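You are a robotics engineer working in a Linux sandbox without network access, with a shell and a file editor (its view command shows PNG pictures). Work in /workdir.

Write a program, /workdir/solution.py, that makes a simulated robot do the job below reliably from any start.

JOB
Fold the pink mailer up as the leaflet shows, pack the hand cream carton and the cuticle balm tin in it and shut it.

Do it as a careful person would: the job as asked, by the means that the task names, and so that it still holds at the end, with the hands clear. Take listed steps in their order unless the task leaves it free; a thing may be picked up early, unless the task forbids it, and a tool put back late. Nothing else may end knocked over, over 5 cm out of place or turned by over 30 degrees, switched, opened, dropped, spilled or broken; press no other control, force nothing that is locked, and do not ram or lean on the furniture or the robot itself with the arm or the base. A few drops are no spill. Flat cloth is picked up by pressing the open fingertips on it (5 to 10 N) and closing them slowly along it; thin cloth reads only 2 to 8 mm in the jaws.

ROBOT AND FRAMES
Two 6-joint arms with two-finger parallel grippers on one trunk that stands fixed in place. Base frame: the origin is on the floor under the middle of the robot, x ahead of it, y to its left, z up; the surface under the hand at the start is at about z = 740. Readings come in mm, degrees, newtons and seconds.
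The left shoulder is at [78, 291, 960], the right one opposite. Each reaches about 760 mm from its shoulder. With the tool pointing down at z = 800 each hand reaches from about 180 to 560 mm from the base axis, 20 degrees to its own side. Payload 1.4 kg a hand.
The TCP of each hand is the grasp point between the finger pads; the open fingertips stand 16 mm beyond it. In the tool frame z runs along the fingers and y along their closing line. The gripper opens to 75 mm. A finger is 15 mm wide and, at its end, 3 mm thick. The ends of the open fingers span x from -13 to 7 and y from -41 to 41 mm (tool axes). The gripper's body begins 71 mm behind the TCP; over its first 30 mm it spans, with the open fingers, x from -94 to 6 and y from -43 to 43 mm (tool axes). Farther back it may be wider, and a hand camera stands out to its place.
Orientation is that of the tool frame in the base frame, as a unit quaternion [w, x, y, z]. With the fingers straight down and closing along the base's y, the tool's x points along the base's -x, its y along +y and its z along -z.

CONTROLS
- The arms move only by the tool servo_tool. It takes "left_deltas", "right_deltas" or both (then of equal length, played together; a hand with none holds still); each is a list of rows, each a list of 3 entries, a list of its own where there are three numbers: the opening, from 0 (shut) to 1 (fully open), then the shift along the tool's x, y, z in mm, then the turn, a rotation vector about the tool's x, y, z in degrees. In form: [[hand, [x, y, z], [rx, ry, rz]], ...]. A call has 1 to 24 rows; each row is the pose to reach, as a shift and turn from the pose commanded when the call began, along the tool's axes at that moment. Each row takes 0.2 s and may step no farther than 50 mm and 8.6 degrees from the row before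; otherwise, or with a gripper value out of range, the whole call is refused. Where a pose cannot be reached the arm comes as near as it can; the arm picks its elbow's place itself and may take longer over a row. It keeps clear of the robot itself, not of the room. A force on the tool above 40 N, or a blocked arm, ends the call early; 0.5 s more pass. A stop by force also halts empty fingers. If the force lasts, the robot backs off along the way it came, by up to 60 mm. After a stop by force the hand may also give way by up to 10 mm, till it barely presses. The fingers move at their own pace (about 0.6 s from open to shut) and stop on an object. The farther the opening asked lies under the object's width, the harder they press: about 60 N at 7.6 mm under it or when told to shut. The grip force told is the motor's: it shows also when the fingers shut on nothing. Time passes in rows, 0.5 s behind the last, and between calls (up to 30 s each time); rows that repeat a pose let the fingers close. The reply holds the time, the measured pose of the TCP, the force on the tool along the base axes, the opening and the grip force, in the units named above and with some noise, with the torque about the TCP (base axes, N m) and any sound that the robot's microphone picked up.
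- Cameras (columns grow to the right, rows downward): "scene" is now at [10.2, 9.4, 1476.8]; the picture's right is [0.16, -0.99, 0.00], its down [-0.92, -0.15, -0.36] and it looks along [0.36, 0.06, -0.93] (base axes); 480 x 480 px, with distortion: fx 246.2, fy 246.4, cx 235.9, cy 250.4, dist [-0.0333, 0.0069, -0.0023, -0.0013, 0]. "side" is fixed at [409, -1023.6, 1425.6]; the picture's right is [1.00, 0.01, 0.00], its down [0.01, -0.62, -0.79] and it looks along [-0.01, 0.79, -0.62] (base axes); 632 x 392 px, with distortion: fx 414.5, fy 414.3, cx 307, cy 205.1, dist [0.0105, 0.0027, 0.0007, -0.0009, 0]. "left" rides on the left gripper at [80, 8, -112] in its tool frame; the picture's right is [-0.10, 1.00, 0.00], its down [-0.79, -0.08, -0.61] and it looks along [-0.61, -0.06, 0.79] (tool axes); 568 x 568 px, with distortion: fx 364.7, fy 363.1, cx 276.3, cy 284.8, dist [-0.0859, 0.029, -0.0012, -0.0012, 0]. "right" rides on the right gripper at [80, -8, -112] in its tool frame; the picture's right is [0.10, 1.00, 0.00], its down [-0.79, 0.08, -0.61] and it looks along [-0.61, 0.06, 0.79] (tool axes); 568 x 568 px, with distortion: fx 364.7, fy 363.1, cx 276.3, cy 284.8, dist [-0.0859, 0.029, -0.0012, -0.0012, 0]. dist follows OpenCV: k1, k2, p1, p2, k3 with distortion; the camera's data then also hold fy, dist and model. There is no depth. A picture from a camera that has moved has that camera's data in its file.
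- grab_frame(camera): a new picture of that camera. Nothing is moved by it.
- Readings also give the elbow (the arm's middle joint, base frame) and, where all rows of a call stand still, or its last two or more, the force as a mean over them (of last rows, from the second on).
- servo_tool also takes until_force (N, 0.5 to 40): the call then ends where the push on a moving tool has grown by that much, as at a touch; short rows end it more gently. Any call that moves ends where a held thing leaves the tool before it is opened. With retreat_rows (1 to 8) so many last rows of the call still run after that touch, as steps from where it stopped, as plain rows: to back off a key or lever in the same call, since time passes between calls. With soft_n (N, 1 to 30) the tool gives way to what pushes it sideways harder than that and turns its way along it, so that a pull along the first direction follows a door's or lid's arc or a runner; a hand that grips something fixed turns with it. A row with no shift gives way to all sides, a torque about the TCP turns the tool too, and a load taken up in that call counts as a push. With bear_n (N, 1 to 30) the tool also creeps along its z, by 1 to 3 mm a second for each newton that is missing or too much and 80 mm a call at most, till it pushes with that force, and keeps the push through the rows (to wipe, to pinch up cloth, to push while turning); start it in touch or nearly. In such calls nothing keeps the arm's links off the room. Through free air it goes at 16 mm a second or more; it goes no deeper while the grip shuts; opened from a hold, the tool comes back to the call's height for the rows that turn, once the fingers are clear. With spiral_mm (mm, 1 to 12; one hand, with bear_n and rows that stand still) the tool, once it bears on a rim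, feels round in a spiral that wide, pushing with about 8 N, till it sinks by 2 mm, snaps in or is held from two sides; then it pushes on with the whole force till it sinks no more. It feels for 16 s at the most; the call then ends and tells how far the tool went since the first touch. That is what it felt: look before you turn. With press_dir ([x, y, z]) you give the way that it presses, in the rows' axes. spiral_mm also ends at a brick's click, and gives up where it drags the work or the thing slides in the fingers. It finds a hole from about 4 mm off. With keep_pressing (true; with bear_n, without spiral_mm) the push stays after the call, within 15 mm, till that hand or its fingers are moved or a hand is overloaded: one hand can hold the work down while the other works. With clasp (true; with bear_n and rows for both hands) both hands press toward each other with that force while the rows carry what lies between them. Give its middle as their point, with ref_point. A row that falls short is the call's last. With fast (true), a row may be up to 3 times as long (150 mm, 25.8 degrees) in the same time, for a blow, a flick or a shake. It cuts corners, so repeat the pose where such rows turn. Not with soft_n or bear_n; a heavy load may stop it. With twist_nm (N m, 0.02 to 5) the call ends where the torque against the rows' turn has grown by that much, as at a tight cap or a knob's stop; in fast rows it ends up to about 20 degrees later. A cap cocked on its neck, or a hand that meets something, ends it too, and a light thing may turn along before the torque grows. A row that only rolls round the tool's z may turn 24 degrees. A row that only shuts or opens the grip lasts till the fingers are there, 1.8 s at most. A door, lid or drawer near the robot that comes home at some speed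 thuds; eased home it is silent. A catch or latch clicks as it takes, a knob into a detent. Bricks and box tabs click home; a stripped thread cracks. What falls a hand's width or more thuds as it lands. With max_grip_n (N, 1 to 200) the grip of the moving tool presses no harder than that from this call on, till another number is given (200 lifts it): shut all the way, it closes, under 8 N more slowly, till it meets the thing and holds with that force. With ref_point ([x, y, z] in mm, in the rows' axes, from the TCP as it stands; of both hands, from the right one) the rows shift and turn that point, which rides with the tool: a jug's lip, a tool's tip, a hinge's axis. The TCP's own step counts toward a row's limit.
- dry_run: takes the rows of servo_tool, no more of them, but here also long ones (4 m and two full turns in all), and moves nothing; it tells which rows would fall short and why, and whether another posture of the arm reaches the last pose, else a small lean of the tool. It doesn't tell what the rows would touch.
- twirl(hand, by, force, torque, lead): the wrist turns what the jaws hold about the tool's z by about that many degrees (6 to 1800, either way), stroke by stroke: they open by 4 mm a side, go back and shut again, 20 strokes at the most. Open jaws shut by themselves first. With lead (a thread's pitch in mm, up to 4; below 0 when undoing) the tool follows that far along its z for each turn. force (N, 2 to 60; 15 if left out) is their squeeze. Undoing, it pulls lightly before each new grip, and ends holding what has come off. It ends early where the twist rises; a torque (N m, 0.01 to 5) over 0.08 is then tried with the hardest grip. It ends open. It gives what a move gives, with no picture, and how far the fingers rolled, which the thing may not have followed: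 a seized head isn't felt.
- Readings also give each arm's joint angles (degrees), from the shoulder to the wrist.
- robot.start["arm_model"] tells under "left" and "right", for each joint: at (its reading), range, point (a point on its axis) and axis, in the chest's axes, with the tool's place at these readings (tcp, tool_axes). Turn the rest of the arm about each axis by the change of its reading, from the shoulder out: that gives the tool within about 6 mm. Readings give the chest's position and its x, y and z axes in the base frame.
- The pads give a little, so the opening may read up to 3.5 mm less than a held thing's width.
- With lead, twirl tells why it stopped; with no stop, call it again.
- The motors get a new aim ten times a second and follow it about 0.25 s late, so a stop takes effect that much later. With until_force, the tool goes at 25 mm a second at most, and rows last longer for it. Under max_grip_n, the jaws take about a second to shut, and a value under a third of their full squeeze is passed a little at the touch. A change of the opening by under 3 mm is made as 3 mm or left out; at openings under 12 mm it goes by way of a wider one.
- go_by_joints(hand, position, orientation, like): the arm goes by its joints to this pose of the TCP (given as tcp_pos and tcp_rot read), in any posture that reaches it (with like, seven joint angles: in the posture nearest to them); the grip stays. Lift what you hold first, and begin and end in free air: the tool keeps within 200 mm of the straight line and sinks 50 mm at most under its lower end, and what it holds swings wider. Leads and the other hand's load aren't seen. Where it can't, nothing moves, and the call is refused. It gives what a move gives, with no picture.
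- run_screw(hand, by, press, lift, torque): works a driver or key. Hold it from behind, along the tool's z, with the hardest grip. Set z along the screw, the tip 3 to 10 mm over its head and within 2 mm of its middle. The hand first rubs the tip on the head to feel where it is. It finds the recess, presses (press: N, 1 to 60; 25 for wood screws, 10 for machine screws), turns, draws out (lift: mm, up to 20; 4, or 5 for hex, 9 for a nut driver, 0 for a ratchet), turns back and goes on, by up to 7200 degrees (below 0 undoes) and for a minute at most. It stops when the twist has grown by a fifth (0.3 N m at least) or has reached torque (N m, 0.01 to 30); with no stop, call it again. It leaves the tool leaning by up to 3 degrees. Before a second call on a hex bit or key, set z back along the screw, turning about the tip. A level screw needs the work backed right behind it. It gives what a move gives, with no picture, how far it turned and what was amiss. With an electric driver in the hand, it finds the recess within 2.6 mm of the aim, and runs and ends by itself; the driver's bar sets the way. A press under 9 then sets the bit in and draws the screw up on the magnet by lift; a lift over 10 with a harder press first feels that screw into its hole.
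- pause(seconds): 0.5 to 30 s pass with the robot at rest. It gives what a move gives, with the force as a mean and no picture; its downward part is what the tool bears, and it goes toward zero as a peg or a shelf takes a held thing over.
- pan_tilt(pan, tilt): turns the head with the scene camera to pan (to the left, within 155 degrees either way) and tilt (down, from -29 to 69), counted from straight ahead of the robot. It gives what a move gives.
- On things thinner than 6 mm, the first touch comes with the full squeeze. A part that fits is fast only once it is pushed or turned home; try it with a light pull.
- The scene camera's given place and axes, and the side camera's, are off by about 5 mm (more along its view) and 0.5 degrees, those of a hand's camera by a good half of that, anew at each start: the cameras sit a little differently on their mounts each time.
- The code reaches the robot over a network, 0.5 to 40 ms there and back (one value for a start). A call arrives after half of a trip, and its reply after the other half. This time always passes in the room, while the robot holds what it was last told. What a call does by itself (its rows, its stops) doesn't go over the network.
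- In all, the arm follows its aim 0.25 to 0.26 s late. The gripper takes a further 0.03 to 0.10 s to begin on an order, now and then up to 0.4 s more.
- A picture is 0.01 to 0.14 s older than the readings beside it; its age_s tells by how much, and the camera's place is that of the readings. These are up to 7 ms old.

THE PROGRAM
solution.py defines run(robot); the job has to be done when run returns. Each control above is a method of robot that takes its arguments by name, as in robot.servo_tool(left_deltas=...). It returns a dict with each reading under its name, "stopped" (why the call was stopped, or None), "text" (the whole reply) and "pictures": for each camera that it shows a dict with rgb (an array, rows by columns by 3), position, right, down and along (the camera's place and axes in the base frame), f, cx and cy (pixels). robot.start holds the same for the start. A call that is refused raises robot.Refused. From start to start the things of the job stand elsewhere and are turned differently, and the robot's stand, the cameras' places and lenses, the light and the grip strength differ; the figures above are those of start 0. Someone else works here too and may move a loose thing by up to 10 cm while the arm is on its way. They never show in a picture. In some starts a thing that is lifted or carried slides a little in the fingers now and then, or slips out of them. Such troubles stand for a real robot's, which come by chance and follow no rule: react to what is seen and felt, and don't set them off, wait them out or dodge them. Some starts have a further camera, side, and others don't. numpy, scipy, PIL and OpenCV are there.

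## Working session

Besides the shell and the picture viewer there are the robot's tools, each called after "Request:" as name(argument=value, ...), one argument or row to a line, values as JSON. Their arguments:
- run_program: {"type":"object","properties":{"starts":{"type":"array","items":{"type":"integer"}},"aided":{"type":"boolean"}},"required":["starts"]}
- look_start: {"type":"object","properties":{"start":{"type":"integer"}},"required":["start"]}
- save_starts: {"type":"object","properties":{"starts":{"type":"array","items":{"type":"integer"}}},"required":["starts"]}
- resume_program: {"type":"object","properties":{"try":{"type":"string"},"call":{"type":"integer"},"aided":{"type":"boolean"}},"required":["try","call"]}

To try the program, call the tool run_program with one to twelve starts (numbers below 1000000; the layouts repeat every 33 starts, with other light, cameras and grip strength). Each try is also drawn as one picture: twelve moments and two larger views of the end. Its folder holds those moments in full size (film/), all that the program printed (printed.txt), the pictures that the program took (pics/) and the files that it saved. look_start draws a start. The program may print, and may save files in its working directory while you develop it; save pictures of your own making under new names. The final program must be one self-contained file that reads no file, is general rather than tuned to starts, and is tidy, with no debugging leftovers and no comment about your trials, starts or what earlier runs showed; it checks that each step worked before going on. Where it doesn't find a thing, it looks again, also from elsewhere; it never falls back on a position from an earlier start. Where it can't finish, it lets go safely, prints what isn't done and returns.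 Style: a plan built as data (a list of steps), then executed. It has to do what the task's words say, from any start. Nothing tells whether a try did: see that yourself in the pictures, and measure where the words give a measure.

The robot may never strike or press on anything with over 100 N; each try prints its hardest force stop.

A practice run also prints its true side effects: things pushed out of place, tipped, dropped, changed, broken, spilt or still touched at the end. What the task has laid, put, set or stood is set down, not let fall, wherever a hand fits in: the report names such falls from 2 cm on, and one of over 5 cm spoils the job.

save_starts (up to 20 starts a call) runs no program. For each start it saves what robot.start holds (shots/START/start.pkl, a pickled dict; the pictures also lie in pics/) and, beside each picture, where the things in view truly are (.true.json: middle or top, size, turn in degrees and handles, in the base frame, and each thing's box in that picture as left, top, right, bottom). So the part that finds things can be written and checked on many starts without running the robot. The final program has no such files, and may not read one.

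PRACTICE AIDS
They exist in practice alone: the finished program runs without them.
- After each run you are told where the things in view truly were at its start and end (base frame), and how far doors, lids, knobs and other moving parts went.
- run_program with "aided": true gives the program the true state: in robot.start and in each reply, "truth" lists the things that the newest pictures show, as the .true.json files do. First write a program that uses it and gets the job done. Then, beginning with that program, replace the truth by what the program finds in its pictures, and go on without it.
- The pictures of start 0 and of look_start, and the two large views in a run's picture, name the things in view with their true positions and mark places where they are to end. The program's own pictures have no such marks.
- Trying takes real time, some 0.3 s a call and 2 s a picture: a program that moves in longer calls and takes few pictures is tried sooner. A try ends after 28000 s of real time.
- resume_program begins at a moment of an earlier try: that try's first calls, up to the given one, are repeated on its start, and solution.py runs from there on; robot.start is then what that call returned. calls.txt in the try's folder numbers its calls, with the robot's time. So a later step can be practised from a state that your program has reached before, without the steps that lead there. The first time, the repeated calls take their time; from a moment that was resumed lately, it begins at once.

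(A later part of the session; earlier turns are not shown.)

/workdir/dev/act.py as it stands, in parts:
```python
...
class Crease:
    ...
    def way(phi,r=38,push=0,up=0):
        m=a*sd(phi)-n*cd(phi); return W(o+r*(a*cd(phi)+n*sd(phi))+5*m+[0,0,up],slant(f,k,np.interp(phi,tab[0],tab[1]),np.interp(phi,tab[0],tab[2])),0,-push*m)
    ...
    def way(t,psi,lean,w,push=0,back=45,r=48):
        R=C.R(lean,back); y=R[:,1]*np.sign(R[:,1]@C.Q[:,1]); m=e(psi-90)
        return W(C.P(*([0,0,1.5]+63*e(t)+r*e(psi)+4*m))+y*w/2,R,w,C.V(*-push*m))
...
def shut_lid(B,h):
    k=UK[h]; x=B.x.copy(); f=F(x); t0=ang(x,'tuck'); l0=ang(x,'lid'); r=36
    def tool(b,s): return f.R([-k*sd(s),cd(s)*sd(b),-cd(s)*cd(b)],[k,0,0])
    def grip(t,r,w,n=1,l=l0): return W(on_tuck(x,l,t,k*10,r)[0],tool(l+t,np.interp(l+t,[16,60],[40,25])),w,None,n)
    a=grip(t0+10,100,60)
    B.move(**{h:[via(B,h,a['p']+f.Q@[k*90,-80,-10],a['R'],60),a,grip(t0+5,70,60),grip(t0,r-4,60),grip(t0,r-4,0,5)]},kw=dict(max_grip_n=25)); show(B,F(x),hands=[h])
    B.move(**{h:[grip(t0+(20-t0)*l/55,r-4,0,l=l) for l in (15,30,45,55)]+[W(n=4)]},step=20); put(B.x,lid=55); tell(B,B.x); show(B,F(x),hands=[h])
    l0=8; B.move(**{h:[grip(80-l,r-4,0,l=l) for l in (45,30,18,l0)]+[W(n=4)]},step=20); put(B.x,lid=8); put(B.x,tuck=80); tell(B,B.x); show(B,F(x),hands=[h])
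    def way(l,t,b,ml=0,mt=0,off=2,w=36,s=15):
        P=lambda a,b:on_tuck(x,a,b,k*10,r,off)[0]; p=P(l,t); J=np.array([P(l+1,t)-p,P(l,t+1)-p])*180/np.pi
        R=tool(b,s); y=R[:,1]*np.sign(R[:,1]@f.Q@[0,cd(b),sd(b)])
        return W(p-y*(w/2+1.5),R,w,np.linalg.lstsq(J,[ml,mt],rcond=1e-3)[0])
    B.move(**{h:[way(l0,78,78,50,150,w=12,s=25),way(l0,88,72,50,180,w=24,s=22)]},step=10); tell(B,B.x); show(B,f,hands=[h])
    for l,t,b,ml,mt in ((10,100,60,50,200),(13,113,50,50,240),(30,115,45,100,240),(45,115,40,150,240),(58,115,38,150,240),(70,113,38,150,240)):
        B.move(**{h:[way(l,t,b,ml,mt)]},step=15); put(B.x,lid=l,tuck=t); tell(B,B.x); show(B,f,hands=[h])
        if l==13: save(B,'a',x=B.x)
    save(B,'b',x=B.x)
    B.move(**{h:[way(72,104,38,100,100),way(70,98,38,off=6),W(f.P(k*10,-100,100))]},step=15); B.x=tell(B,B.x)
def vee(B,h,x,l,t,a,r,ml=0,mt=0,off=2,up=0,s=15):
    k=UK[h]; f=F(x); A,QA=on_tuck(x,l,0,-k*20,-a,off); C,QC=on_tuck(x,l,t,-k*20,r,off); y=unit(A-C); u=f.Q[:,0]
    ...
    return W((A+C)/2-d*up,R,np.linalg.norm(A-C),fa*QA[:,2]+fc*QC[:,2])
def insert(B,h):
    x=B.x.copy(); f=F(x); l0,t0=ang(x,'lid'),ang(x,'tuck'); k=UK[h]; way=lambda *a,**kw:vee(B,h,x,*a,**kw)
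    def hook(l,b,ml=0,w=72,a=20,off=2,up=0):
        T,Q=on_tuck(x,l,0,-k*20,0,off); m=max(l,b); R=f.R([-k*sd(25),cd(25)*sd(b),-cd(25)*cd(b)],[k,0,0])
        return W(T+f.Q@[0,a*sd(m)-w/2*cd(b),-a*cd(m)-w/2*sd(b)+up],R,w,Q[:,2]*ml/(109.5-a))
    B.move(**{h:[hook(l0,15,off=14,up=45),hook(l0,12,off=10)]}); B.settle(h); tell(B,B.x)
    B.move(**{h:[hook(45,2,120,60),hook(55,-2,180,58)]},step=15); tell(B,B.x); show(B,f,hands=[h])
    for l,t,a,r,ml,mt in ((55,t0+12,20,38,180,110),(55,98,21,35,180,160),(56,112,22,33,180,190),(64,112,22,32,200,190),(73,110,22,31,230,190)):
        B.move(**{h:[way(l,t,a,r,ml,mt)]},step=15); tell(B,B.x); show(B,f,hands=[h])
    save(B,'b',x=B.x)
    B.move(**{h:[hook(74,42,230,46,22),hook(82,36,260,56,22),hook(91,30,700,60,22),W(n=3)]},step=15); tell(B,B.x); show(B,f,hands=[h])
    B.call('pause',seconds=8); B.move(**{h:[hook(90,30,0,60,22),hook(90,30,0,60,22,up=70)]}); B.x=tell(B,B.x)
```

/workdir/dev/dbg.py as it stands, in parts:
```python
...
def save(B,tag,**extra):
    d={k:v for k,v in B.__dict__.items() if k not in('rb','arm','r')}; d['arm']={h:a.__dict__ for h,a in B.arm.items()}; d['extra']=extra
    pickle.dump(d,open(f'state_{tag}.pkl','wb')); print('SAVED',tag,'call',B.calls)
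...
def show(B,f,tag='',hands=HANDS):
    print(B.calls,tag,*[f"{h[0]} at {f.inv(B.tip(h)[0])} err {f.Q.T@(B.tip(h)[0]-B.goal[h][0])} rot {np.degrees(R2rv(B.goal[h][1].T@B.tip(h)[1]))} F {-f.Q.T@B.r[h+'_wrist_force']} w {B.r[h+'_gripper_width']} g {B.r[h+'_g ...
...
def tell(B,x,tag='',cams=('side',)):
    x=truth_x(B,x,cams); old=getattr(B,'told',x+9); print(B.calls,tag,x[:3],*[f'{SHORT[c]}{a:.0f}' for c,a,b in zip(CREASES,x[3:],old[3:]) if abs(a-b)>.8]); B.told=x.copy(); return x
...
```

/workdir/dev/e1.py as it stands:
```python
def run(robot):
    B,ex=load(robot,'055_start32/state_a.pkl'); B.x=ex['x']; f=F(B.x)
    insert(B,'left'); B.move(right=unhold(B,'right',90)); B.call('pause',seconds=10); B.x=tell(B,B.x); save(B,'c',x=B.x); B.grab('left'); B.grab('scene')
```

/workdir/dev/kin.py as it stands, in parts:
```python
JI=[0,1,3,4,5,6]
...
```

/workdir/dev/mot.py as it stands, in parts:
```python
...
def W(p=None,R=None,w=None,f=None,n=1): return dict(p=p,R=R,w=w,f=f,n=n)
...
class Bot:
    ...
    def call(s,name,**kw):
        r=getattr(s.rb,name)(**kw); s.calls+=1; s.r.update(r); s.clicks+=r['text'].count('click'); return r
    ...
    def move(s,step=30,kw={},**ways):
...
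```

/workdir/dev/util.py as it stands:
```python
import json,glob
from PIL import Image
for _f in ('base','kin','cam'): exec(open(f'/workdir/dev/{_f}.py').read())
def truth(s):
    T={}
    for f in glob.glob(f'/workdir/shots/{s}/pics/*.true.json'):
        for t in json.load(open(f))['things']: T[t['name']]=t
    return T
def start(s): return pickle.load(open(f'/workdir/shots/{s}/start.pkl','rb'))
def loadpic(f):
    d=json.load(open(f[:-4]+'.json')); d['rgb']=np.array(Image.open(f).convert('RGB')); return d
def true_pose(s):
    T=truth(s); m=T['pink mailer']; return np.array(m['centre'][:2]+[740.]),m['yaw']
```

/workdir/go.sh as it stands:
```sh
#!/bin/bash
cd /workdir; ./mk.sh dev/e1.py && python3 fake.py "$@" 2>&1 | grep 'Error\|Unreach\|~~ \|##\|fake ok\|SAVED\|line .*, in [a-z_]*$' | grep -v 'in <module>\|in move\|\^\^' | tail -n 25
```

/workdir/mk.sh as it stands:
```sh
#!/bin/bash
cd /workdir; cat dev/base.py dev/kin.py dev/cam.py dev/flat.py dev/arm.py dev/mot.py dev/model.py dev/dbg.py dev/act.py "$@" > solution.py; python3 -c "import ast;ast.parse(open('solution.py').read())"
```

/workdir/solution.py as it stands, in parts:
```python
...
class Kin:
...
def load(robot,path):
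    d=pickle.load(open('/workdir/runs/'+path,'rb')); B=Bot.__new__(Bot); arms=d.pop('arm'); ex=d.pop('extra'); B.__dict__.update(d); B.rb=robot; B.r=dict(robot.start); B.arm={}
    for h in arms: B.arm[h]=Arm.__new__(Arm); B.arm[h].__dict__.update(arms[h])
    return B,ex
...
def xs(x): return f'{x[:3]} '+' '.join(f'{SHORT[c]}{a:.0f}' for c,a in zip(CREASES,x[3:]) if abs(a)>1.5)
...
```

Request:
resume_program(
  try="runs/055_start32",
  call=343,
  aided=true,
)

```text
start 32: the program ran to its end; ended at 606 s after 28 calls; force stops 0; side effects: ac box lid is still touched; picture: runs/056_start32/film.png
truly, at the start (base frame, mm): pink mailer middle [424.0, -33.0, 741.0], turned -81.0 degrees; hand cream carton middle [510.0, 248.0, 750.0], turned -178.0 degrees; pink mailer inside top [427.0, -32.0, 743.0], turned -81.0 degrees; cuticle balm tin middle [546.0, -325.0, 749.0], turned -139.0 degrees; pink mailer left inner wall middle [393.0, 159.0, 741.0], turned to 0.0 degrees (shut 90.0, open 0.0); pink mailer right inner wall middle [454.0, -224.0, 741.0], turned to 0.0 degrees (shut 90.0, open 0.0); pink mailer left wall top middle [399.0, 125.0, 741.0], turned to 0.0 degrees (shut 90.0, open 0.0); pink mailer right wall top middle [448.0, -191.0, 741.0], turned to 0.0 degrees (shut 90.0, open 0.0); pink mailer right front ear middle [356.0, -160.0, 741.0], turned to -0.0 degrees (shut 90.0, open 0.0)
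truly, at the end (base frame, mm): pink mailer middle [432.0, -32.0, 741.0], turned -86.0 degrees; hand cream carton middle [426.0, 5.0, 753.0], turned -175.0 degrees; pink mailer inside top [436.0, -31.0, 743.0], turned -86.0 degrees; cuticle balm tin middle [435.0, -58.0, 752.0], turned -134.0 degrees; pink mailer tuck flap middle [380.0, -35.0, 865.0], turned to 67.7 degrees (shut 90.0, open 0.0); pink mailer lid middle [446.0, -31.0, 841.0], turned to 47.1 degrees (shut 90.0, open 0.0); pink mailer front wall middle [375.0, -36.0, 773.0], turned to 89.4 degrees (shut 90.0, open 0.0); pink mailer right lid wing middle [436.0, -111.0, 824.0], turned to 95.0 degrees (shut 90.0, open 0.0); pink mailer right wall top middle [438.0, -122.0, 805.0], turned to 79.0 degrees (shut 90.0, open 0.0); pink mailer left lid wing middle [424.0, 48.0, 824.0], turned to 95.8 degrees (shut 90.0, open 0.0); pink mailer right front ear middle [407.0, -124.0, 772.0], turned to 89.9 degrees (shut 90.0, open 0.0); pink mailer left wall top middle [425.0, 58.0, 805.0], turned to 82.4 degrees (shut 90.0, open 0.0); pink mailer right outer wall middle [439.0, -125.0, 773.0], turned to 89.7 degrees (shut 90.0, open 0.0); pink mailer right inner wall middle [438.0, -118.0, 775.0], turned to 100.2 degrees (shut 90.0, open 0.0); pink mailer left inner wall middle [425.0, 55.0, 774.0], turned to 96.8 degrees (shut 90.0, open 0.0); pink mailer back wall middle [487.0, -28.0, 773.0], turned to 91.2 degrees (shut 90.0, open 0.0)
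truly, parts that move: pink mailer left inner wall turns from 90 (shut) to 0 (open) degrees: 0 at the start, 0 to 96.8 on the way, 96.8 at the end; pink mailer right inner wall turns from 90 (shut) to 0 (open) degrees: 0 at the start, 0 to 100.2 on the way, 100.2 at the end; pink mailer left wall top turns from 90 (shut) to 0 (open) degrees: 0 at the start, 0 to 83.4 on the way, 82.4 at the end; pink mailer right wall top turns from 90 (shut) to 0 (open) degrees: 0 at the start, 0 to 79.2 on the way, 79 at the end; pink mailer right front ear turns from 90 (shut) to 0 (open) degrees: -0 at the start, -0 to 90.7 on the way, 89.9 at the end; pink mailer tuck flap turns from 90 (shut) to 0 (open) degrees: 117 at the start, 67.7 to 117 on the way, 67.7 at the end; pink mailer right outer wall turns from 90 (shut) to 0 (open) degrees: 89.9 at the start, 89.7 to 90.4 on the way, 89.7 at the end; pink mailer right lid wing turns from 90 (shut) to 0 (open) degrees: 95.1 at the start, 95 to 95.1 on the way, 95 at the end
349  [432.9 -27.2 274.3] lid41 tuck77
351  [432.9 -27.2 274.3] lid57 tuck68
351  l at [ 19.2 -49.3 115.3] err [-0.8 -2.  -1.5] rot [ 0.6  0.3 -0.1] F [ 3.2  3.1 -1.1] w 59.8 g 0.1
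353  [432.9 -27.2 274.3] tuck83
353  l at [ 17.7 -36.3 105.6] err [-2.3  4.5 -2.3] rot [-0.3  0.1 -0.3] F [-4.8 -2.1 -0.1] w 49.7 g 0.2
355  [432.9 -27.2 274.3] tuck102
355  l at [ 18.7 -33.5 102.2] err [-1.3  1.5 -3.1] rot [-0.1  0.4 -0. ] F [-6.4 -0.5 -1.1] w 38.9 g 1.0
357  [432.9 -27.2 274.3] lid61 tuck110
357  l at [ 18.3 -32.2  97.7] err [-1.7 -1.1 -5.1] rot [0.7 0.6 0. ] F [-3.2  1.5 -1. ] w 34.9 g 0.5
359  [432.9 -27.2 274.3] lid67 tuck112
359  l at [ 18.  -34.8  88.2] err [-2.   0.8 -2.8] rot [ 0.3  0.6 -0.3] F [-1.3  2.6 -4.1] w 34.9 g 0.4
361  [432.9 -27.2 274.3] lid74
361  l at [ 18.1 -36.6  77.3] err [-1.9  2.6  0.4] rot [-0.2  0.7 -0.2] F [-0.6  1.6 -3.6] w 34.9 g 0.2
SAVED b call 361
363  [432.9 -27.2 274.3] front86 lid64 tuck109
363  l at [ 27.3 -30.3  75. ] err [ 7.3 28.1 27.1] rot [-6.7 -1.3 -0.7] F [  1.7  -0.5 -14.4] w 60.1 g 0.1
366  [432.9 -27.2 274.3] front89 back91 lid48 tuck72
369  [432.9 -27.2 274.3] tuck68 LI97
SAVED c call 369
```

```bash
cd /workdir
python3 - <<'E'
s=open('dev/act.py').read()
s=s.replace("def insert(B,h):","def insert(B,h,part=0):").replace("""    B.move(**{h:[hook(l0,15""","""    if part==0:
      B.move(**{h:[hook(l0,15""").replace("""    B.move(**{h:[hook(45,2""","""      B.move(**{h:[hook(45,2""").replace("""    for l,t,a,r,ml,mt in ((55""","""      for l,t,a,r,ml,mt in ((55""").replace("""    save(B,'b',x=B.x)
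    B.move(**{h:[hook(74,42,230,46,22),hook(82,36,260,56,22),hook(91,30,700,60,22),W(n=3)]},step=15); tell(B,B.x); show(B,f,hands=[h])
    B.call('pause',seconds=8); B.move(**{h:[hook(90,30,0,60,22),hook(90,30,0,60,22,up=70)]})""","""    B.move(**{h:[way(74,100,22,20,230,100),hook(74,16,230,36,22),hook(74,12,230,62,22)]},step=15); tell(B,B.x); show(B,f,hands=[h])
    B.move(**{h:[hook(82,14,300,62,22),hook(91,16,800,62,22),W(n=3)]},step=15); tell(B,B.x); show(B,f,hands=[h])
    B.call('pause',seconds=8); B.move(**{h:[hook(90,16,0,62,22),hook(90,16,0,62,22,up=70)]})""")
open('dev/act.py','w').write(s)
E
sed -i "s/055_start32\/state_a/056_start32\/state_b/; s/insert(B,'left')/insert(B,'left',1)/" dev/e1.py
./go.sh 32 056_start32/state_b.pkl
```

```text
SAVED c call 367
fake ok, calls 369 time 8
   ~~ 362 l finger/tuck -1 bar/tuck -3
   ~~ 363 l finger/tuck -1 bar/tuck -3 rail/tuck -1
   ~~ 365 l finger/tuck -1 bar/tuck -2 rail/tuck -1
```

Request:
resume_program(
  try="runs/056_start32",
  call=361,
  aided=true,
)

```text
start 32: the program ran to its end; ended at 610 s after 13 calls; force stops 0; side effects: none; picture: runs/057_start32/film.png
truly, at the start (base frame, mm): pink mailer middle [424.0, -33.0, 741.0], turned -81.0 degrees; hand cream carton middle [510.0, 248.0, 750.0], turned -178.0 degrees; pink mailer inside top [427.0, -32.0, 743.0], turned -81.0 degrees; cuticle balm tin middle [546.0, -325.0, 749.0], turned -139.0 degrees; pink mailer left inner wall middle [393.0, 159.0, 741.0], turned to 0.0 degrees (shut 90.0, open 0.0); pink mailer right inner wall middle [454.0, -224.0, 741.0], turned to 0.0 degrees (shut 90.0, open 0.0); pink mailer left wall top middle [399.0, 125.0, 741.0], turned to 0.0 degrees (shut 90.0, open 0.0);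 pink mailer right wall top middle [448.0, -191.0, 741.0], turned to 0.0 degrees (shut 90.0, open 0.0); pink mailer right front ear middle [356.0, -160.0, 741.0], turned to -0.0 degrees (shut 90.0, open 0.0)
truly, at the end (base frame, mm): pink mailer middle [434.0, -31.0, 741.0], turned -86.0 degrees; pink mailer lid middle [434.0, -31.0, 802.0], turned to 91.5 degrees (shut 90.0, open 0.0); pink mailer front wall middle [377.0, -35.0, 773.0], turned to 89.4 degrees (shut 90.0, open 0.0); pink mailer right wall top middle [440.0, -121.0, 805.0], turned to 79.0 degrees (shut 90.0, open 0.0); pink mailer tuck flap middle [380.0, -35.0, 772.0], turned to 88.1 degrees (shut 90.0, open 0.0); pink mailer right front ear middle [408.0, -123.0, 772.0], turned to 89.6 degrees (shut 90.0, open 0.0); pink mailer right outer wall middle [440.0, -124.0, 773.0], turned to 89.7 degrees (shut 90.0, open 0.0); pink mailer right lid wing middle [440.0, -111.0, 779.0], turned to 95.0 degrees (shut 90.0, open 0.0); pink mailer right inner wall middle [440.0, -117.0, 775.0], turned to 100.2 degrees (shut 90.0, open 0.0); pink mailer left wall top middle [427.0, 59.0, 805.0], turned to 82.5 degrees (shut 90.0, open 0.0); pink mailer left inner wall middle [427.0, 55.0, 774.0], turned to 96.7 degrees (shut 90.0, open 0.0); pink mailer back wall middle [489.0, -27.0, 773.0], turned to 90.9 degrees (shut 90.0, open 0.0); pink mailer left outer wall middle [427.0, 62.0, 773.0], turned to 89.6 degrees (shut 90.0, open 0.0); leaflet middle [817.0, -345.0, 873.0], turned -88.0 degrees
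truly, parts that move: pink mailer left inner wall turns from 90 (shut) to 0 (open) degrees: 0 at the start, 0 to 96.7 on the way, 96.7 at the end; pink mailer right inner wall turns from 90 (shut) to 0 (open) degrees: 0 at the start, 0 to 100.2 on the way, 100.2 at the end; pink mailer left wall top turns from 90 (shut) to 0 (open) degrees: 0 at the start, 0 to 83.4 on the way, 82.5 at the end; pink mailer right wall top turns from 90 (shut) to 0 (open) degrees: 0 at the start, 0 to 79.2 on the way, 79 at the end; pink mailer right front ear turns from 90 (shut) to 0 (open) degrees: -0 at the start, -0 to 90 on the way, 89.6 at the end; pink mailer right lid wing turns from 90 (shut) to 0 (open) degrees: 95 at the start, 95 to 95 on the way, 95 at the end; pink mailer right outer wall turns from 90 (shut) to 0 (open) degrees: 90.4 at the start, 89.7 to 90.4 on the way, 89.7 at the end; pink mailer tuck flap turns from 90 (shut) to 0 (open) degrees: 67.8 at the start, 67.7 to 111.8 on the way, 88.1 at the end
  !! 362 ['stopped in row 5 (left hand): the held thing left the tool; the commanded pose is now the measured one']
364  [434.9 -26.2 274.3] back91 lid78 tuck100
364  l at [ 15.6 -56.4  78. ] err [-4.4  2.9 -4.1] rot [-0.3  0.5 -0.1] F [ 0.2 -0.   0.6] w 62.3 g 0.5
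366  [434.9 -26.2 274.3] lid92 tuck88
366  l at [ 13.9 -60.9  52.5] err [-6.1  1.2 -1.8] rot [-0.5  1.9  0.1] F [ -0.2   1.3 -12.6] w 62.3 g 0.4
369  [434.9 -26.2 274.3]
372  [434.9 -26.2 274.3]
SAVED c call 372
```

View /workdir/runs/057_start32/film.png

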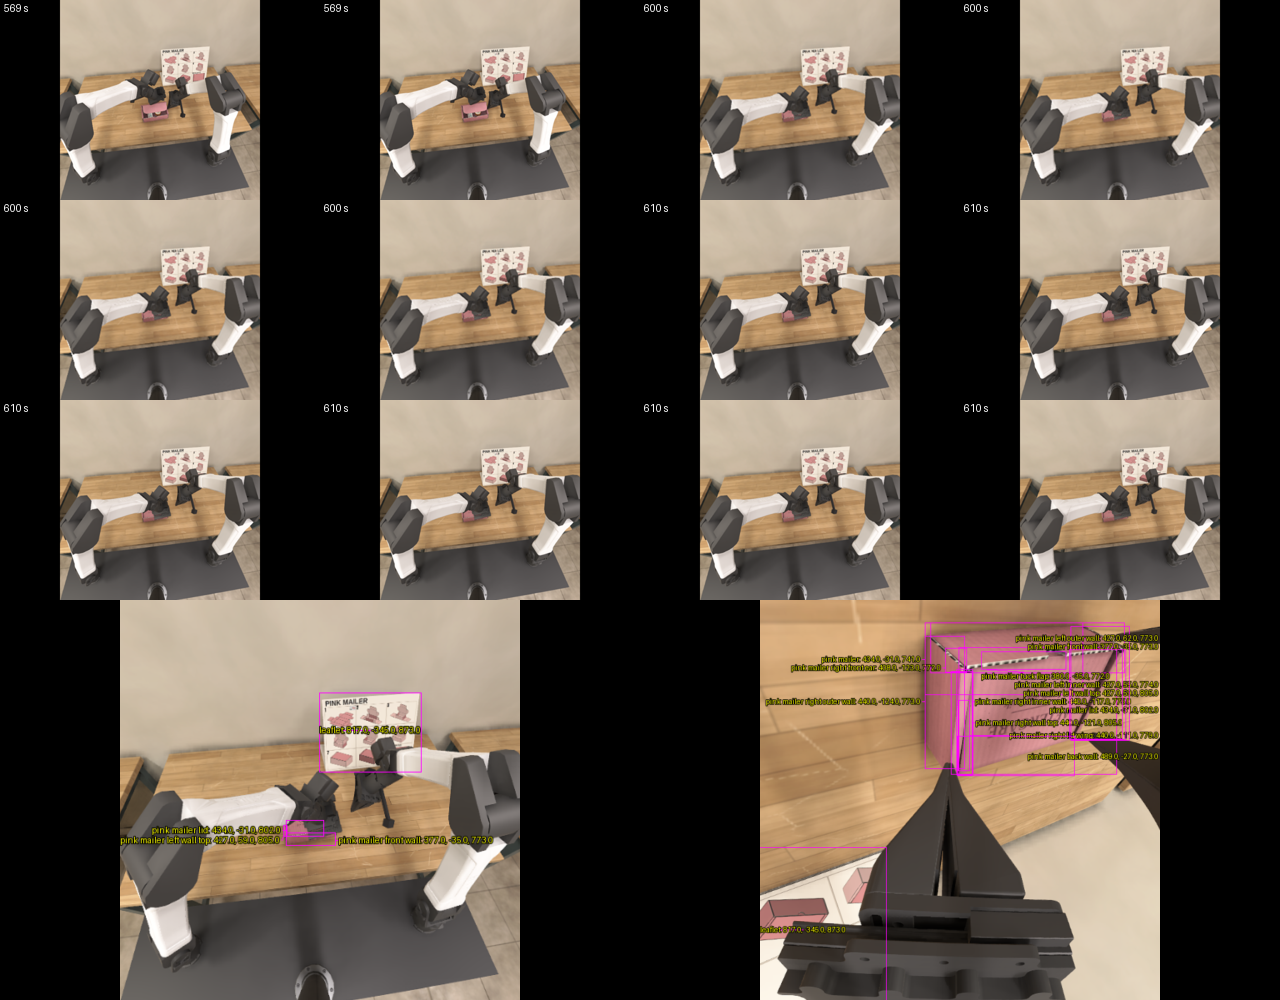

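```bash
cd /workdir; cp -r dev dev_phys; python3 - <<'E'
from PIL import Image,ImageDraw
W=Image.new('RGB',(6*320,6*215))
for s in range(33):
    im=Image.open(f'shots/{s}/pics/000_scene.png').crop((0,30,480,352)).resize((320,215),Image.LANCZOS); ImageDraw.Draw(im).text((3,3),str(s),fill=(0,0,255)); W.paste(im,(s%6*320,s//6*215))
W.save('v.png')
E
ls shots/0/pics; cat shots/0/pics/000_scene.true.json | head -c 1500
```

```text
000_left.json
000_left.png
000_left.true.json
000_right.json
000_right.png
000_right.true.json
000_scene.json
000_scene.png
000_scene.true.json
000_side.json
000_side.png
000_side.true.json
{"time_s": 0.0, "things": [{"name": "pink mailer", "centre": [294.0, 53.0, 741.0], "size": [186.0, 113.0, 3.0], "yaw": -39.0, "tilt": 0, "foot_top_z": [740.0, 743.0], "box": [204, 221, 271, 280]}, {"name": "hand cream carton", "centre": [205.0, 356.0, 750.0], "size": [90.0, 36.0, 20.0], "yaw": -161.0, "tilt": 0, "foot_top_z": [740.0, 760.0], "box": [131, 244, 144, 265]}, {"name": "pink mailer inside", "top": [297.0, 56.0, 743.0], "size": [142.0, 86.0], "yaw": -39.0}, {"name": "cuticle balm tin", "centre": [430.0, -261.0, 749.0], "size": [49.0, 49.0, 18.0], "yaw": 11.0, "tilt": 0, "foot_top_z": [740.0, 758.0], "box": [330, 218, 346, 234]}, {"name": "pink mailer right front ear", "centre": [330.0, -86.0, 741.0], "handles": [[347.0, -95.0, 741.0]], "moves": "turns", "axis": [-0.62, -0.78, 0.0], "pivot": [309.0, -72.0, 741.0], "now": -0.0, "shut_open": [90.0, 0.0], "box": [271, 237, 291, 257]}, {"name": "pink mailer right outer wall", "centre": [392.0, -25.0, 741.0], "moves": "turns", "axis": [-0.62, -0.78, 0.0], "pivot": [367.0, -5.0, 741.0], "now": -0.0, "shut_open": [90.0, 0.0], "box": [247, 210, 284, 244]}, {"name": "pink mailer right wall top", "centre": [419.0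, -46.0, 741.0], "moves": "turns", "axis": [-0.62, -0.78, 0.0], "pivot": [416.0, -44.0, 741.0], "now": 0.0, "shut_open": [90.0, 0.0], "box": [262, 210, 285, 231]}, {"name": "pink mailer front wall", "centre": [239.0, -15.0, 741.0], "moves": "turns", "axis": [-0.78, 0.62, 0.0], "pivot": [259.0, 9.0, 741.0], "now": 0.0, 
```

View /workdir/v.png

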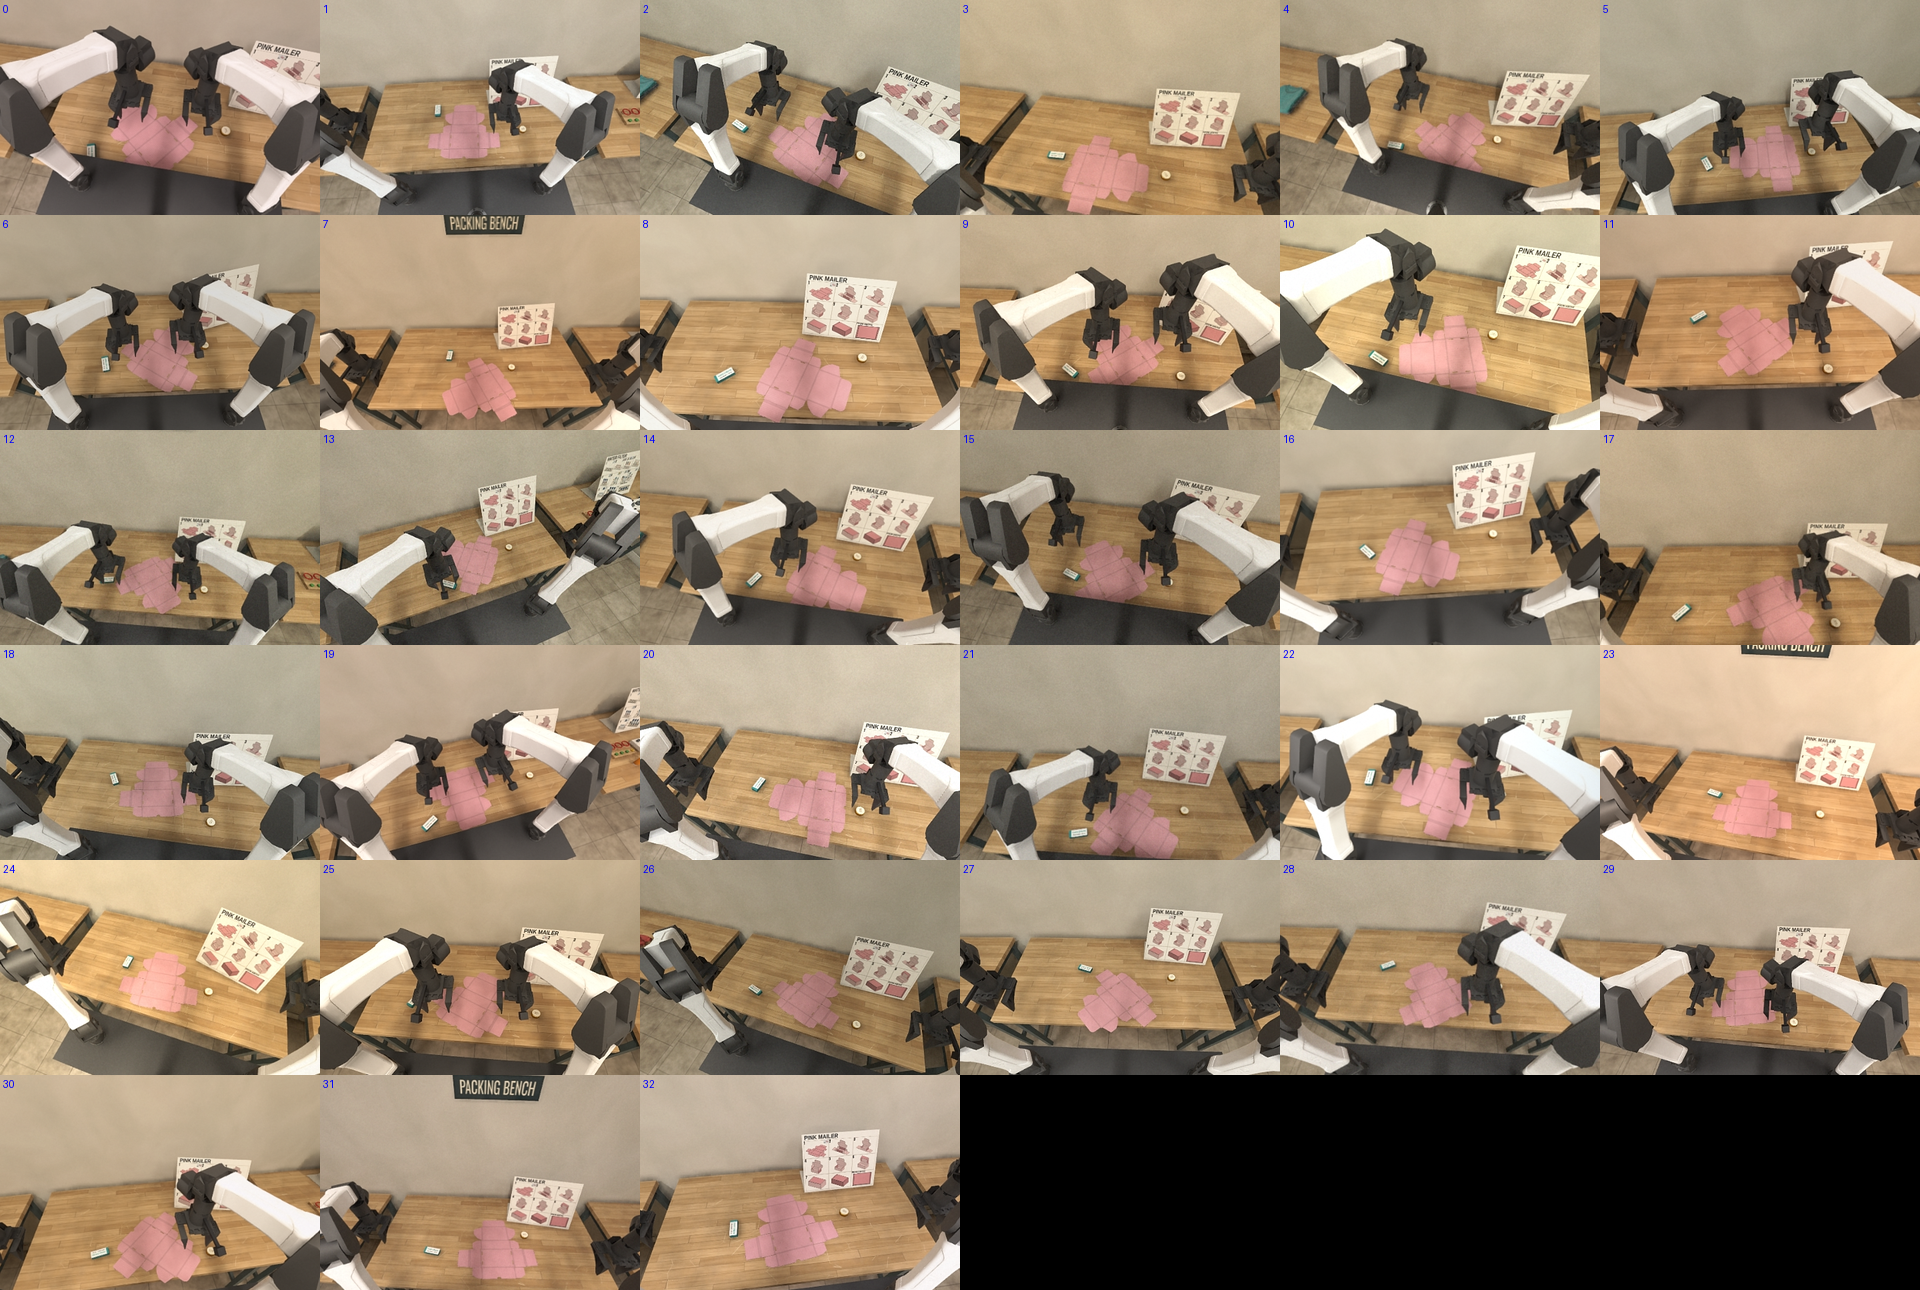

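```bash
cd /workdir; cat > /tmp/t.py <<'E'
exec(open('/workdir/dev/util.py').read())
for s in range(33):
    st=start(s); T=truth(s); g=lambda n:np.array(T[n]['centre'][:2],int) if n in T else None
    q=[np.array(st[h+'_joint angles'])[JI].round().astype(int) for h in('left','right')]
    print(s,*[f"{np.array(st[h+'_tcp_pos'],int)}{a}" for h,a in zip(('left','right'),q)],'M',g('pink mailer'),int(T['pink mailer']['yaw']),'C',g('hand cream carton'),'T',g('cuticle balm tin'),'L',g('leaflet'),T.get('leaflet',{}).get('yaw'),int(st['pictures']['scene']['f']),st['pictures']['scene']['rgb'].shape[:2] if s==0 else '')
print([T for s in range(33) for T in [truth(s).get('leaflet')] if T][0]); print(start(0).keys())
E
python3 /tmp/t.py | sed 's/  */ /g; s/\[ /[/g'
```

```text
0 [295 155 979][27 9 95 76 90 27] [322 -83 952][35 23 84 74 90 35] M [294 53] -39 C [205 356] T [430 -261] L None None 246 (480, 480)
1 [322 535 954][-37 25 80 74 91 -37] [306 -133 981][30 14 89 77 90 30] M [389 54] -93 C [630 233] T [442 -331] L None None 194 
2 [345 277 952][4 13 96 70 90 4] [271 -24 951][48 24 82 75 91 47] M [328 94] -107 C [351 494] T [417 -168] L None None 234 
3 [181 527 1007][-54 2 97 81 90 -54] [309 -371 952][-13 7 103 70 91 -13] M [443 228] -180 C [482 438] T [474 -143] L None None 254 
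4 [357 223 952][13 17 91 72 90 13] [277 -443 996][-28 5 95 79 91 -28] M [282 25] -118 C [222 319] T [411 -252] L None None 201 
5 [326 74 953][36 25 80 75 90 36] [298 -260 1017][8 2 93 83 90 8] M [439 -165] -1 C [407 254] T [431 -373] L None None 208 
6 [315 112 953][32 17 90 72 90 32] [308 -124 983][31 15 87 78 90 30] M [371 -17] -124 C [377 272] T [476 -301] L None None 218 
7 [348 497 953][-30 25 80 74 91 -30] [304 -549 953][-41 24 82 74 90 -40] M [459 -76] 25 C [701 196] T [585 -236] L None None 204 
8 [305 550 953][-40 24 81 74 91 -40] [343 -496 951][-31 24 82 73 91 -30] M [415 50] 159 C [396 359] T [518 -306] L None None 267 
9 [260 80 990][42 12 89 79 90 42] [298 -148 1018][28 11 84 85 90 28] M [329 -16] -54 C [246 288] T [258 -303] L None None 213 
10 [286 173 1001][25 6 94 80 90 25] [347 -501 952][-31 25 80 74 91 -31] M [362 -14] 19 C [249 351] T [505 -157] L None None 250 
11 [270 454 975][-31 5 100 74 91 -30] [286 -171 1003][25 6 93 81 90 25] M [422 -22] -54 C [599 313] T [276 -348] L None None 242 
12 [317 237 981][12 7 96 76 90 12] [317 -101 953][33 19 88 72 90 33] M [530 100] 125 C [457 370] T [433 -268] L None None 195 
13 [272 32 953][46 22 85 73 90 46] [222 -609 953][-56 22 85 73 90 -56] M [467 -183] -35 C [367 36] T [499 -423] L None None 198 
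14 [264 67 985][43 14 87 78 90 42] [251 -476 990][-36 5 98 78 91 -36] M [354 -42] 161 C [287 286] T [523 -282] L None None 217 
15 [370 272 951][4 18 90 72 90 4] [260 -86 990][41 11 90 79 90 41] M [300 59] -54 C [305 309] T [337 -224] L None None 214 
16 [288 564 953][-44 23 82 74 90 -44] [287 -427 972][-25 6 100 74 90 -25] M [440 135] 160 C [459 330] T [527 -355] L None None 236 
17 [348 495 953][-30 25 80 74 91 -30] [341 -195 952][18 15 93 71 89 17] M [462 -70] 116 C [389 368] T [323 -374] L None None 243 
18 [237 491 1020][-41 5 91 84 90 -40] [316 -102 951][33 19 88 72 90 33] M [431 67] -81 C [528 359] T [314 -233] L None None 215 
19 [325 81 953][35 24 82 74 90 35] [283 -175 1007][25 5 93 82 90 25] M [480 -29] 94 C [275 187] T [420 -490] L None None 200 
20 [261 468 985][-34 5 98 76 91 -34] [358 -163 952][22 21 85 73 90 21] M [461 -29] -1 C [511 347] T [450 -220] L None None 239 
21 [318 93 953][34 21 86 73 90 34] [308 -547 954][-40 24 81 74 90 -40] M [382 -12] 147 C [284 219] T [446 -342] L None None 229 
22 [362 161 952][22 22 84 73 90 22] [258 -86 998][41 10 89 80 89 41] M [444 -22] -15 C [497 393] T [461 -268] L None None 262 
23 [283 568 953][-45 23 82 74 91 -44] [289 -426 974][-24 6 100 74 91 -24] M [457 111] -88 C [569 376] T [531 -274] L None None 223 
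24 [251 591 953][-51 22 84 73 91 -50] [381 -437 950][-20 26 80 74 91 -20] M [428 148] -83 C [557 392] T [505 -129] L [746 -239] -107.0 219 
25 [286 169 1014][26 7 90 84 90 25] [317 -101 975][33 19 83 77 90 33] M [443 91] -116 C [478 398] T [442 -282] L None None 232 
26 [254 591 953][-50 22 84 73 90 -50] [299 -400 951][-19 7 104 70 91 -19] M [451 128] -108 C [432 459] T [405 -201] L None None 207 
27 [269 453 995][-31 5 96 79 91 -30] [256 -472 997][-35 5 96 79 91 -35] M [511 -17] 42 C [706 242] T [648 -320] L None None 220 
28 [256 471 1006][-35 5 93 82 91 -35] [251 -105 1019][39 7 88 84 89 39] M [454 17] -60 C [680 358] T [566 -309] L None None 232 
29 [301 246 953][10 5 106 70 90 10] [266 -52 953][44 18 90 72 90 44] M [429 98] -79 C [581 365] T [341 -161] L None None 214 
30 [344 502 954][-31 25 80 74 90 -31] [279 -182 1020][24 4 91 84 90 24] M [485 -23] 136 C [438 234] T [370 -339] L None None 237 
31 [352 484 952][-28 24 81 74 91 -28] [239 -488 987][-40 4 99 77 91 -40] M [402 -100] -87 C [422 283] T [566 -281] L None None 212 
32 [344 503 952][-32 25 80 74 90 -31] [310 -544 953][-40 24 81 74 91 -39] M [424 -33] -81 C [510 248] T [546 -325] L None None 259 
{'name': 'leaflet', 'centre': [746.0, -239.0, 873.0], 'size': [420.0, 193.0, 265.0], 'yaw': -107.0, 'tilt': 0, 'foot_top_z': [740.0, 1005.0], 'box': [-21, 446, 20, 492]}
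dict_keys(['stopped', 'text', 't', 'left_tcp_pos', 'left_tcp_rot', 'left_wrist_force', 'left_wrist_torque', 'left_gripper_width', 'left_grip_force', 'left_joint angles', 'left_elbow', 'right_tcp_pos', 'right_tcp_rot', 'right_wrist_force', 'right_wrist_torque', 'right_gripper_width', 'right_grip_force', 'right_joint angles', 'right_elbow', 'chest position', 'chest axes', 'head pan, tilt', 'pictures', 'arm_model'])
```

```bash
cd /workdir; python3 - <<'E'
exec(open('/workdir/dev/util.py').read())
K=Kin(start(0),'left'); print(K.pt)
from PIL import ImageDraw
import os
ims=[s for s in (0,4,15,9,12,13,24,19,2) if os.path.exists(f'shots/{s}/pics/000_side.png')][:4]; print(ims)
W=Image.new('RGB',(1264,784))
for i,s in enumerate(ims): W.paste(Image.open(f'shots/{s}/pics/000_side.png'),(i%2*632,i//2*392))
W.save('v.png')
E
cat runs/006_start32/solution.py | tail -n 32
```

```text
[[  60.   299.9  919.2]
 [  77.8  290.7  960.1]
 [ 115.3  271.5 1220.7]
 [ 339.7  156.3 1220.1]
 [ 374.8  138.3 1146. ]
 [ 339.5  156.2 1110.8]]
[0, 4, 15, 9]
        rows=[[s.g[h],list(map(float,d*(i+1)/n)),list(map(float,rv*(i+1)/n))] for i in range(n)]
        r=s.upd(s.rb.servo_tool(**{h+'_deltas':rows},**kw)); s.cmd[h]=(p,R); return r
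    def show(s,h,tag=''):
        p,R=pose(s.r,h); print(tag,h,'cmd',s.cmd[h][0],'err',p-s.cmd[h][0],np.degrees(Rot.from_matrix(R@s.cmd[h][1].T).as_rotvec()),'F',s.r[h+'_wrist_force'],s.r['stopped'])
import time
def run(robot):
    B=Bot(robot); D=frame([0,0,-1],[-1,0,0]); rng=np.random.default_rng(int(robot.start['left_tcp_pos'][0]*10))
    T={t['name']:t for t in robot.start['truth']}; c=np.array(T['pink mailer']['centre']); a=T['pink mailer']['yaw']
    mid=c+Rz(a)@[0,60,0]
    log=[];t0=time.time()
    for h,sg in (('left',1),('right',-1)): B.goj(h,[250,sg*480,950],Rz(sg*30)@D)
    for h,sg in (('left',1),('right',-1)):
        K=B.K[h]; B.goj(h,[330,sg*100,900],D); q=B.q(h); n=0
        while n<26:
            R=Rot.from_rotvec(np.radians(np.r_[rng.uniform(-40,40,2),0])).as_matrix()@Rz(rng.uniform(-120,120))@D
            p=np.r_[c[:2]+rng.uniform(-150,150,2),rng.uniform(820,920)]
            cam=p+R@CAM_AT; al=R@unit([-.25,0,1]); hit=cam+al*(740-cam[2])/al[2]
            if np.linalg.norm(hit-mid)>110 or p[0]<280: continue
            q1,e=K.ik(p,R,q,8)
            if e>.1 or abs(q1[5]-q[5])>100: continue
            p0,R0=B.cmd[h]; ok=True;qq=q
            for f in np.linspace(0,1,6)[1:]:
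                qq,e=K.ik(p0+(p-p0)*f,R0@Rot.from_rotvec(f*Rot.from_matrix(R0.T@R).as_rotvec()).as_matrix(),qq,8); ok&=e<.1
            if not ok: continue
            q=q1; n+=1
            B.move(h,p,R,g=0); log.append((h,B.cmd[h],{k:v for k,v in B.r.items() if k!='pictures'},None))
            for k in range(2):
                B.move(h,B.cmd[h][0]+rng.normal(0,4,3),n=2); log.append((h,B.cmd[h],{k:v for k,v in B.r.items() if k!='pictures'},None))
            r=B.upd(robot.grab_frame(camera=h)); log.append((h,B.cmd[h],{k:v for k,v in B.r.items() if k!='pictures'},r['pictures'][h]))
        B.goj(h,[250,sg*480,950],Rz(sg*30)@D)
    print(time.time()-t0)
    pickle.dump((robot.start,log),open('log.pkl','wb'))
```

View /workdir/v.png

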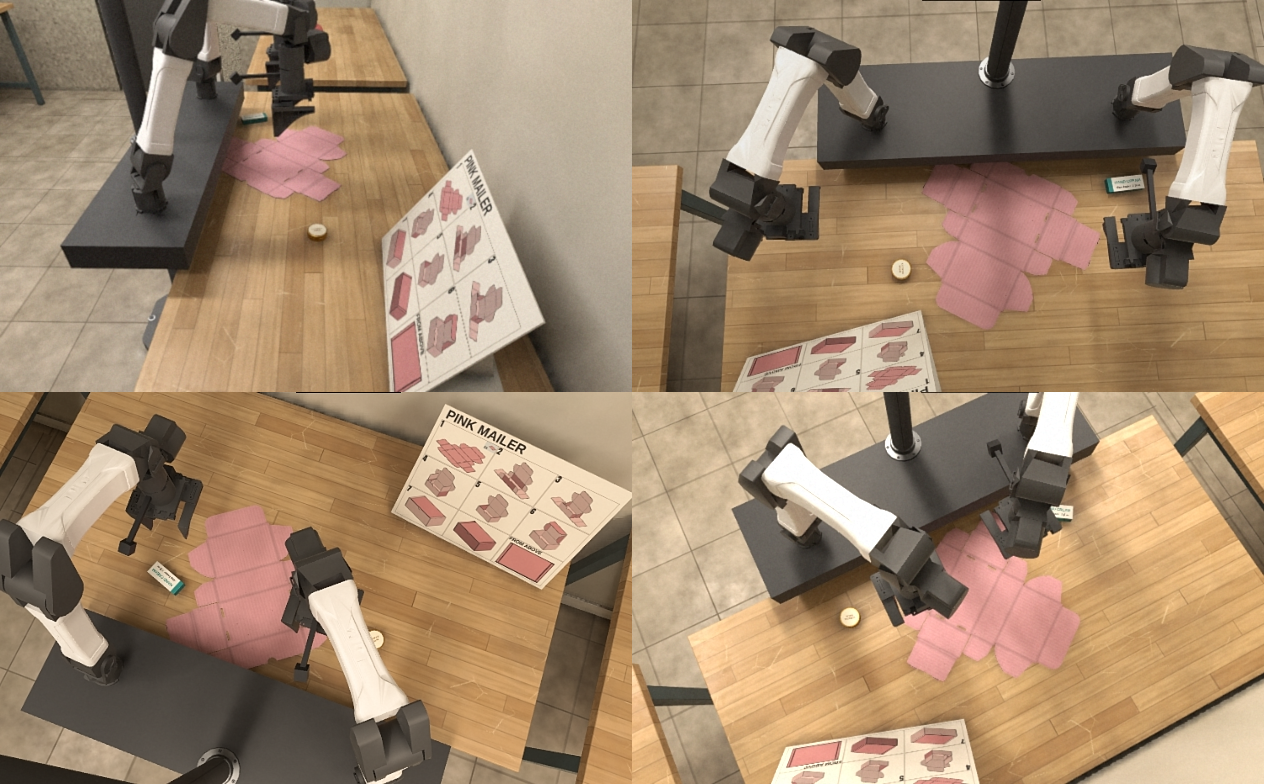

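```bash
cd /workdir; ls runs/*/snap_*; cat > /tmp/t.py <<'E'
exec(open('/workdir/solution.py').read())
from PIL import Image
fs=sorted(glob.glob('runs/*/snap_*.pkl')); fs=[fs[i] for i in (0,2,4,len(fs)-1)]
W_=Image.new('RGB',(568*3,400*4))
for i,f in enumerate(fs):
    x,views,sc=pickle.load(open(f,'rb')); print(f,xs(x))
    for j,(p,c) in enumerate(views): W_.paste(Image.fromarray(p['rgb'][:400]),(568*j,400*i))
    W_.paste(Image.fromarray(sc['rgb'][110:310,100:384]).resize((568,400)),(568*2,400*i))
W_.save('v.png')
E
python3 /tmp/t.py
```

```text
runs/037_start32/snap_A.pkl
runs/037_start32/snap_left.pkl
runs/037_start32/snap_right.pkl
runs/038_start32/snap_left.pkl
runs/038_start32/snap_right.pkl
runs/039_start32/snap_ears.pkl
runs/040_start32/snap_side.pkl
runs/041_start32/snap_side.pkl
runs/045_start32/snap_tray.pkl
runs/046_start32/snap_tray.pkl
runs/047_start32/snap_tray.pkl
runs/048_start32/snap_tray.pkl
runs/037_start32/snap_A.pkl [393.9   0.8 270.3] front82 back80 tuck19
runs/037_start32/snap_right.pkl [294.9  33.8 225.3] front82 back63 tuck19
runs/038_start32/snap_right.pkl [394.9   1.8 269.3] front82 back75 tuck19 RI15
runs/048_start32/snap_tray.pkl [431.9 -27.2 274.3] front89 back89 tuck16 LFE90 LBE90 LO90 LT84 LI95 RFE90 RBE90 RO90 RT80 RI100
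```

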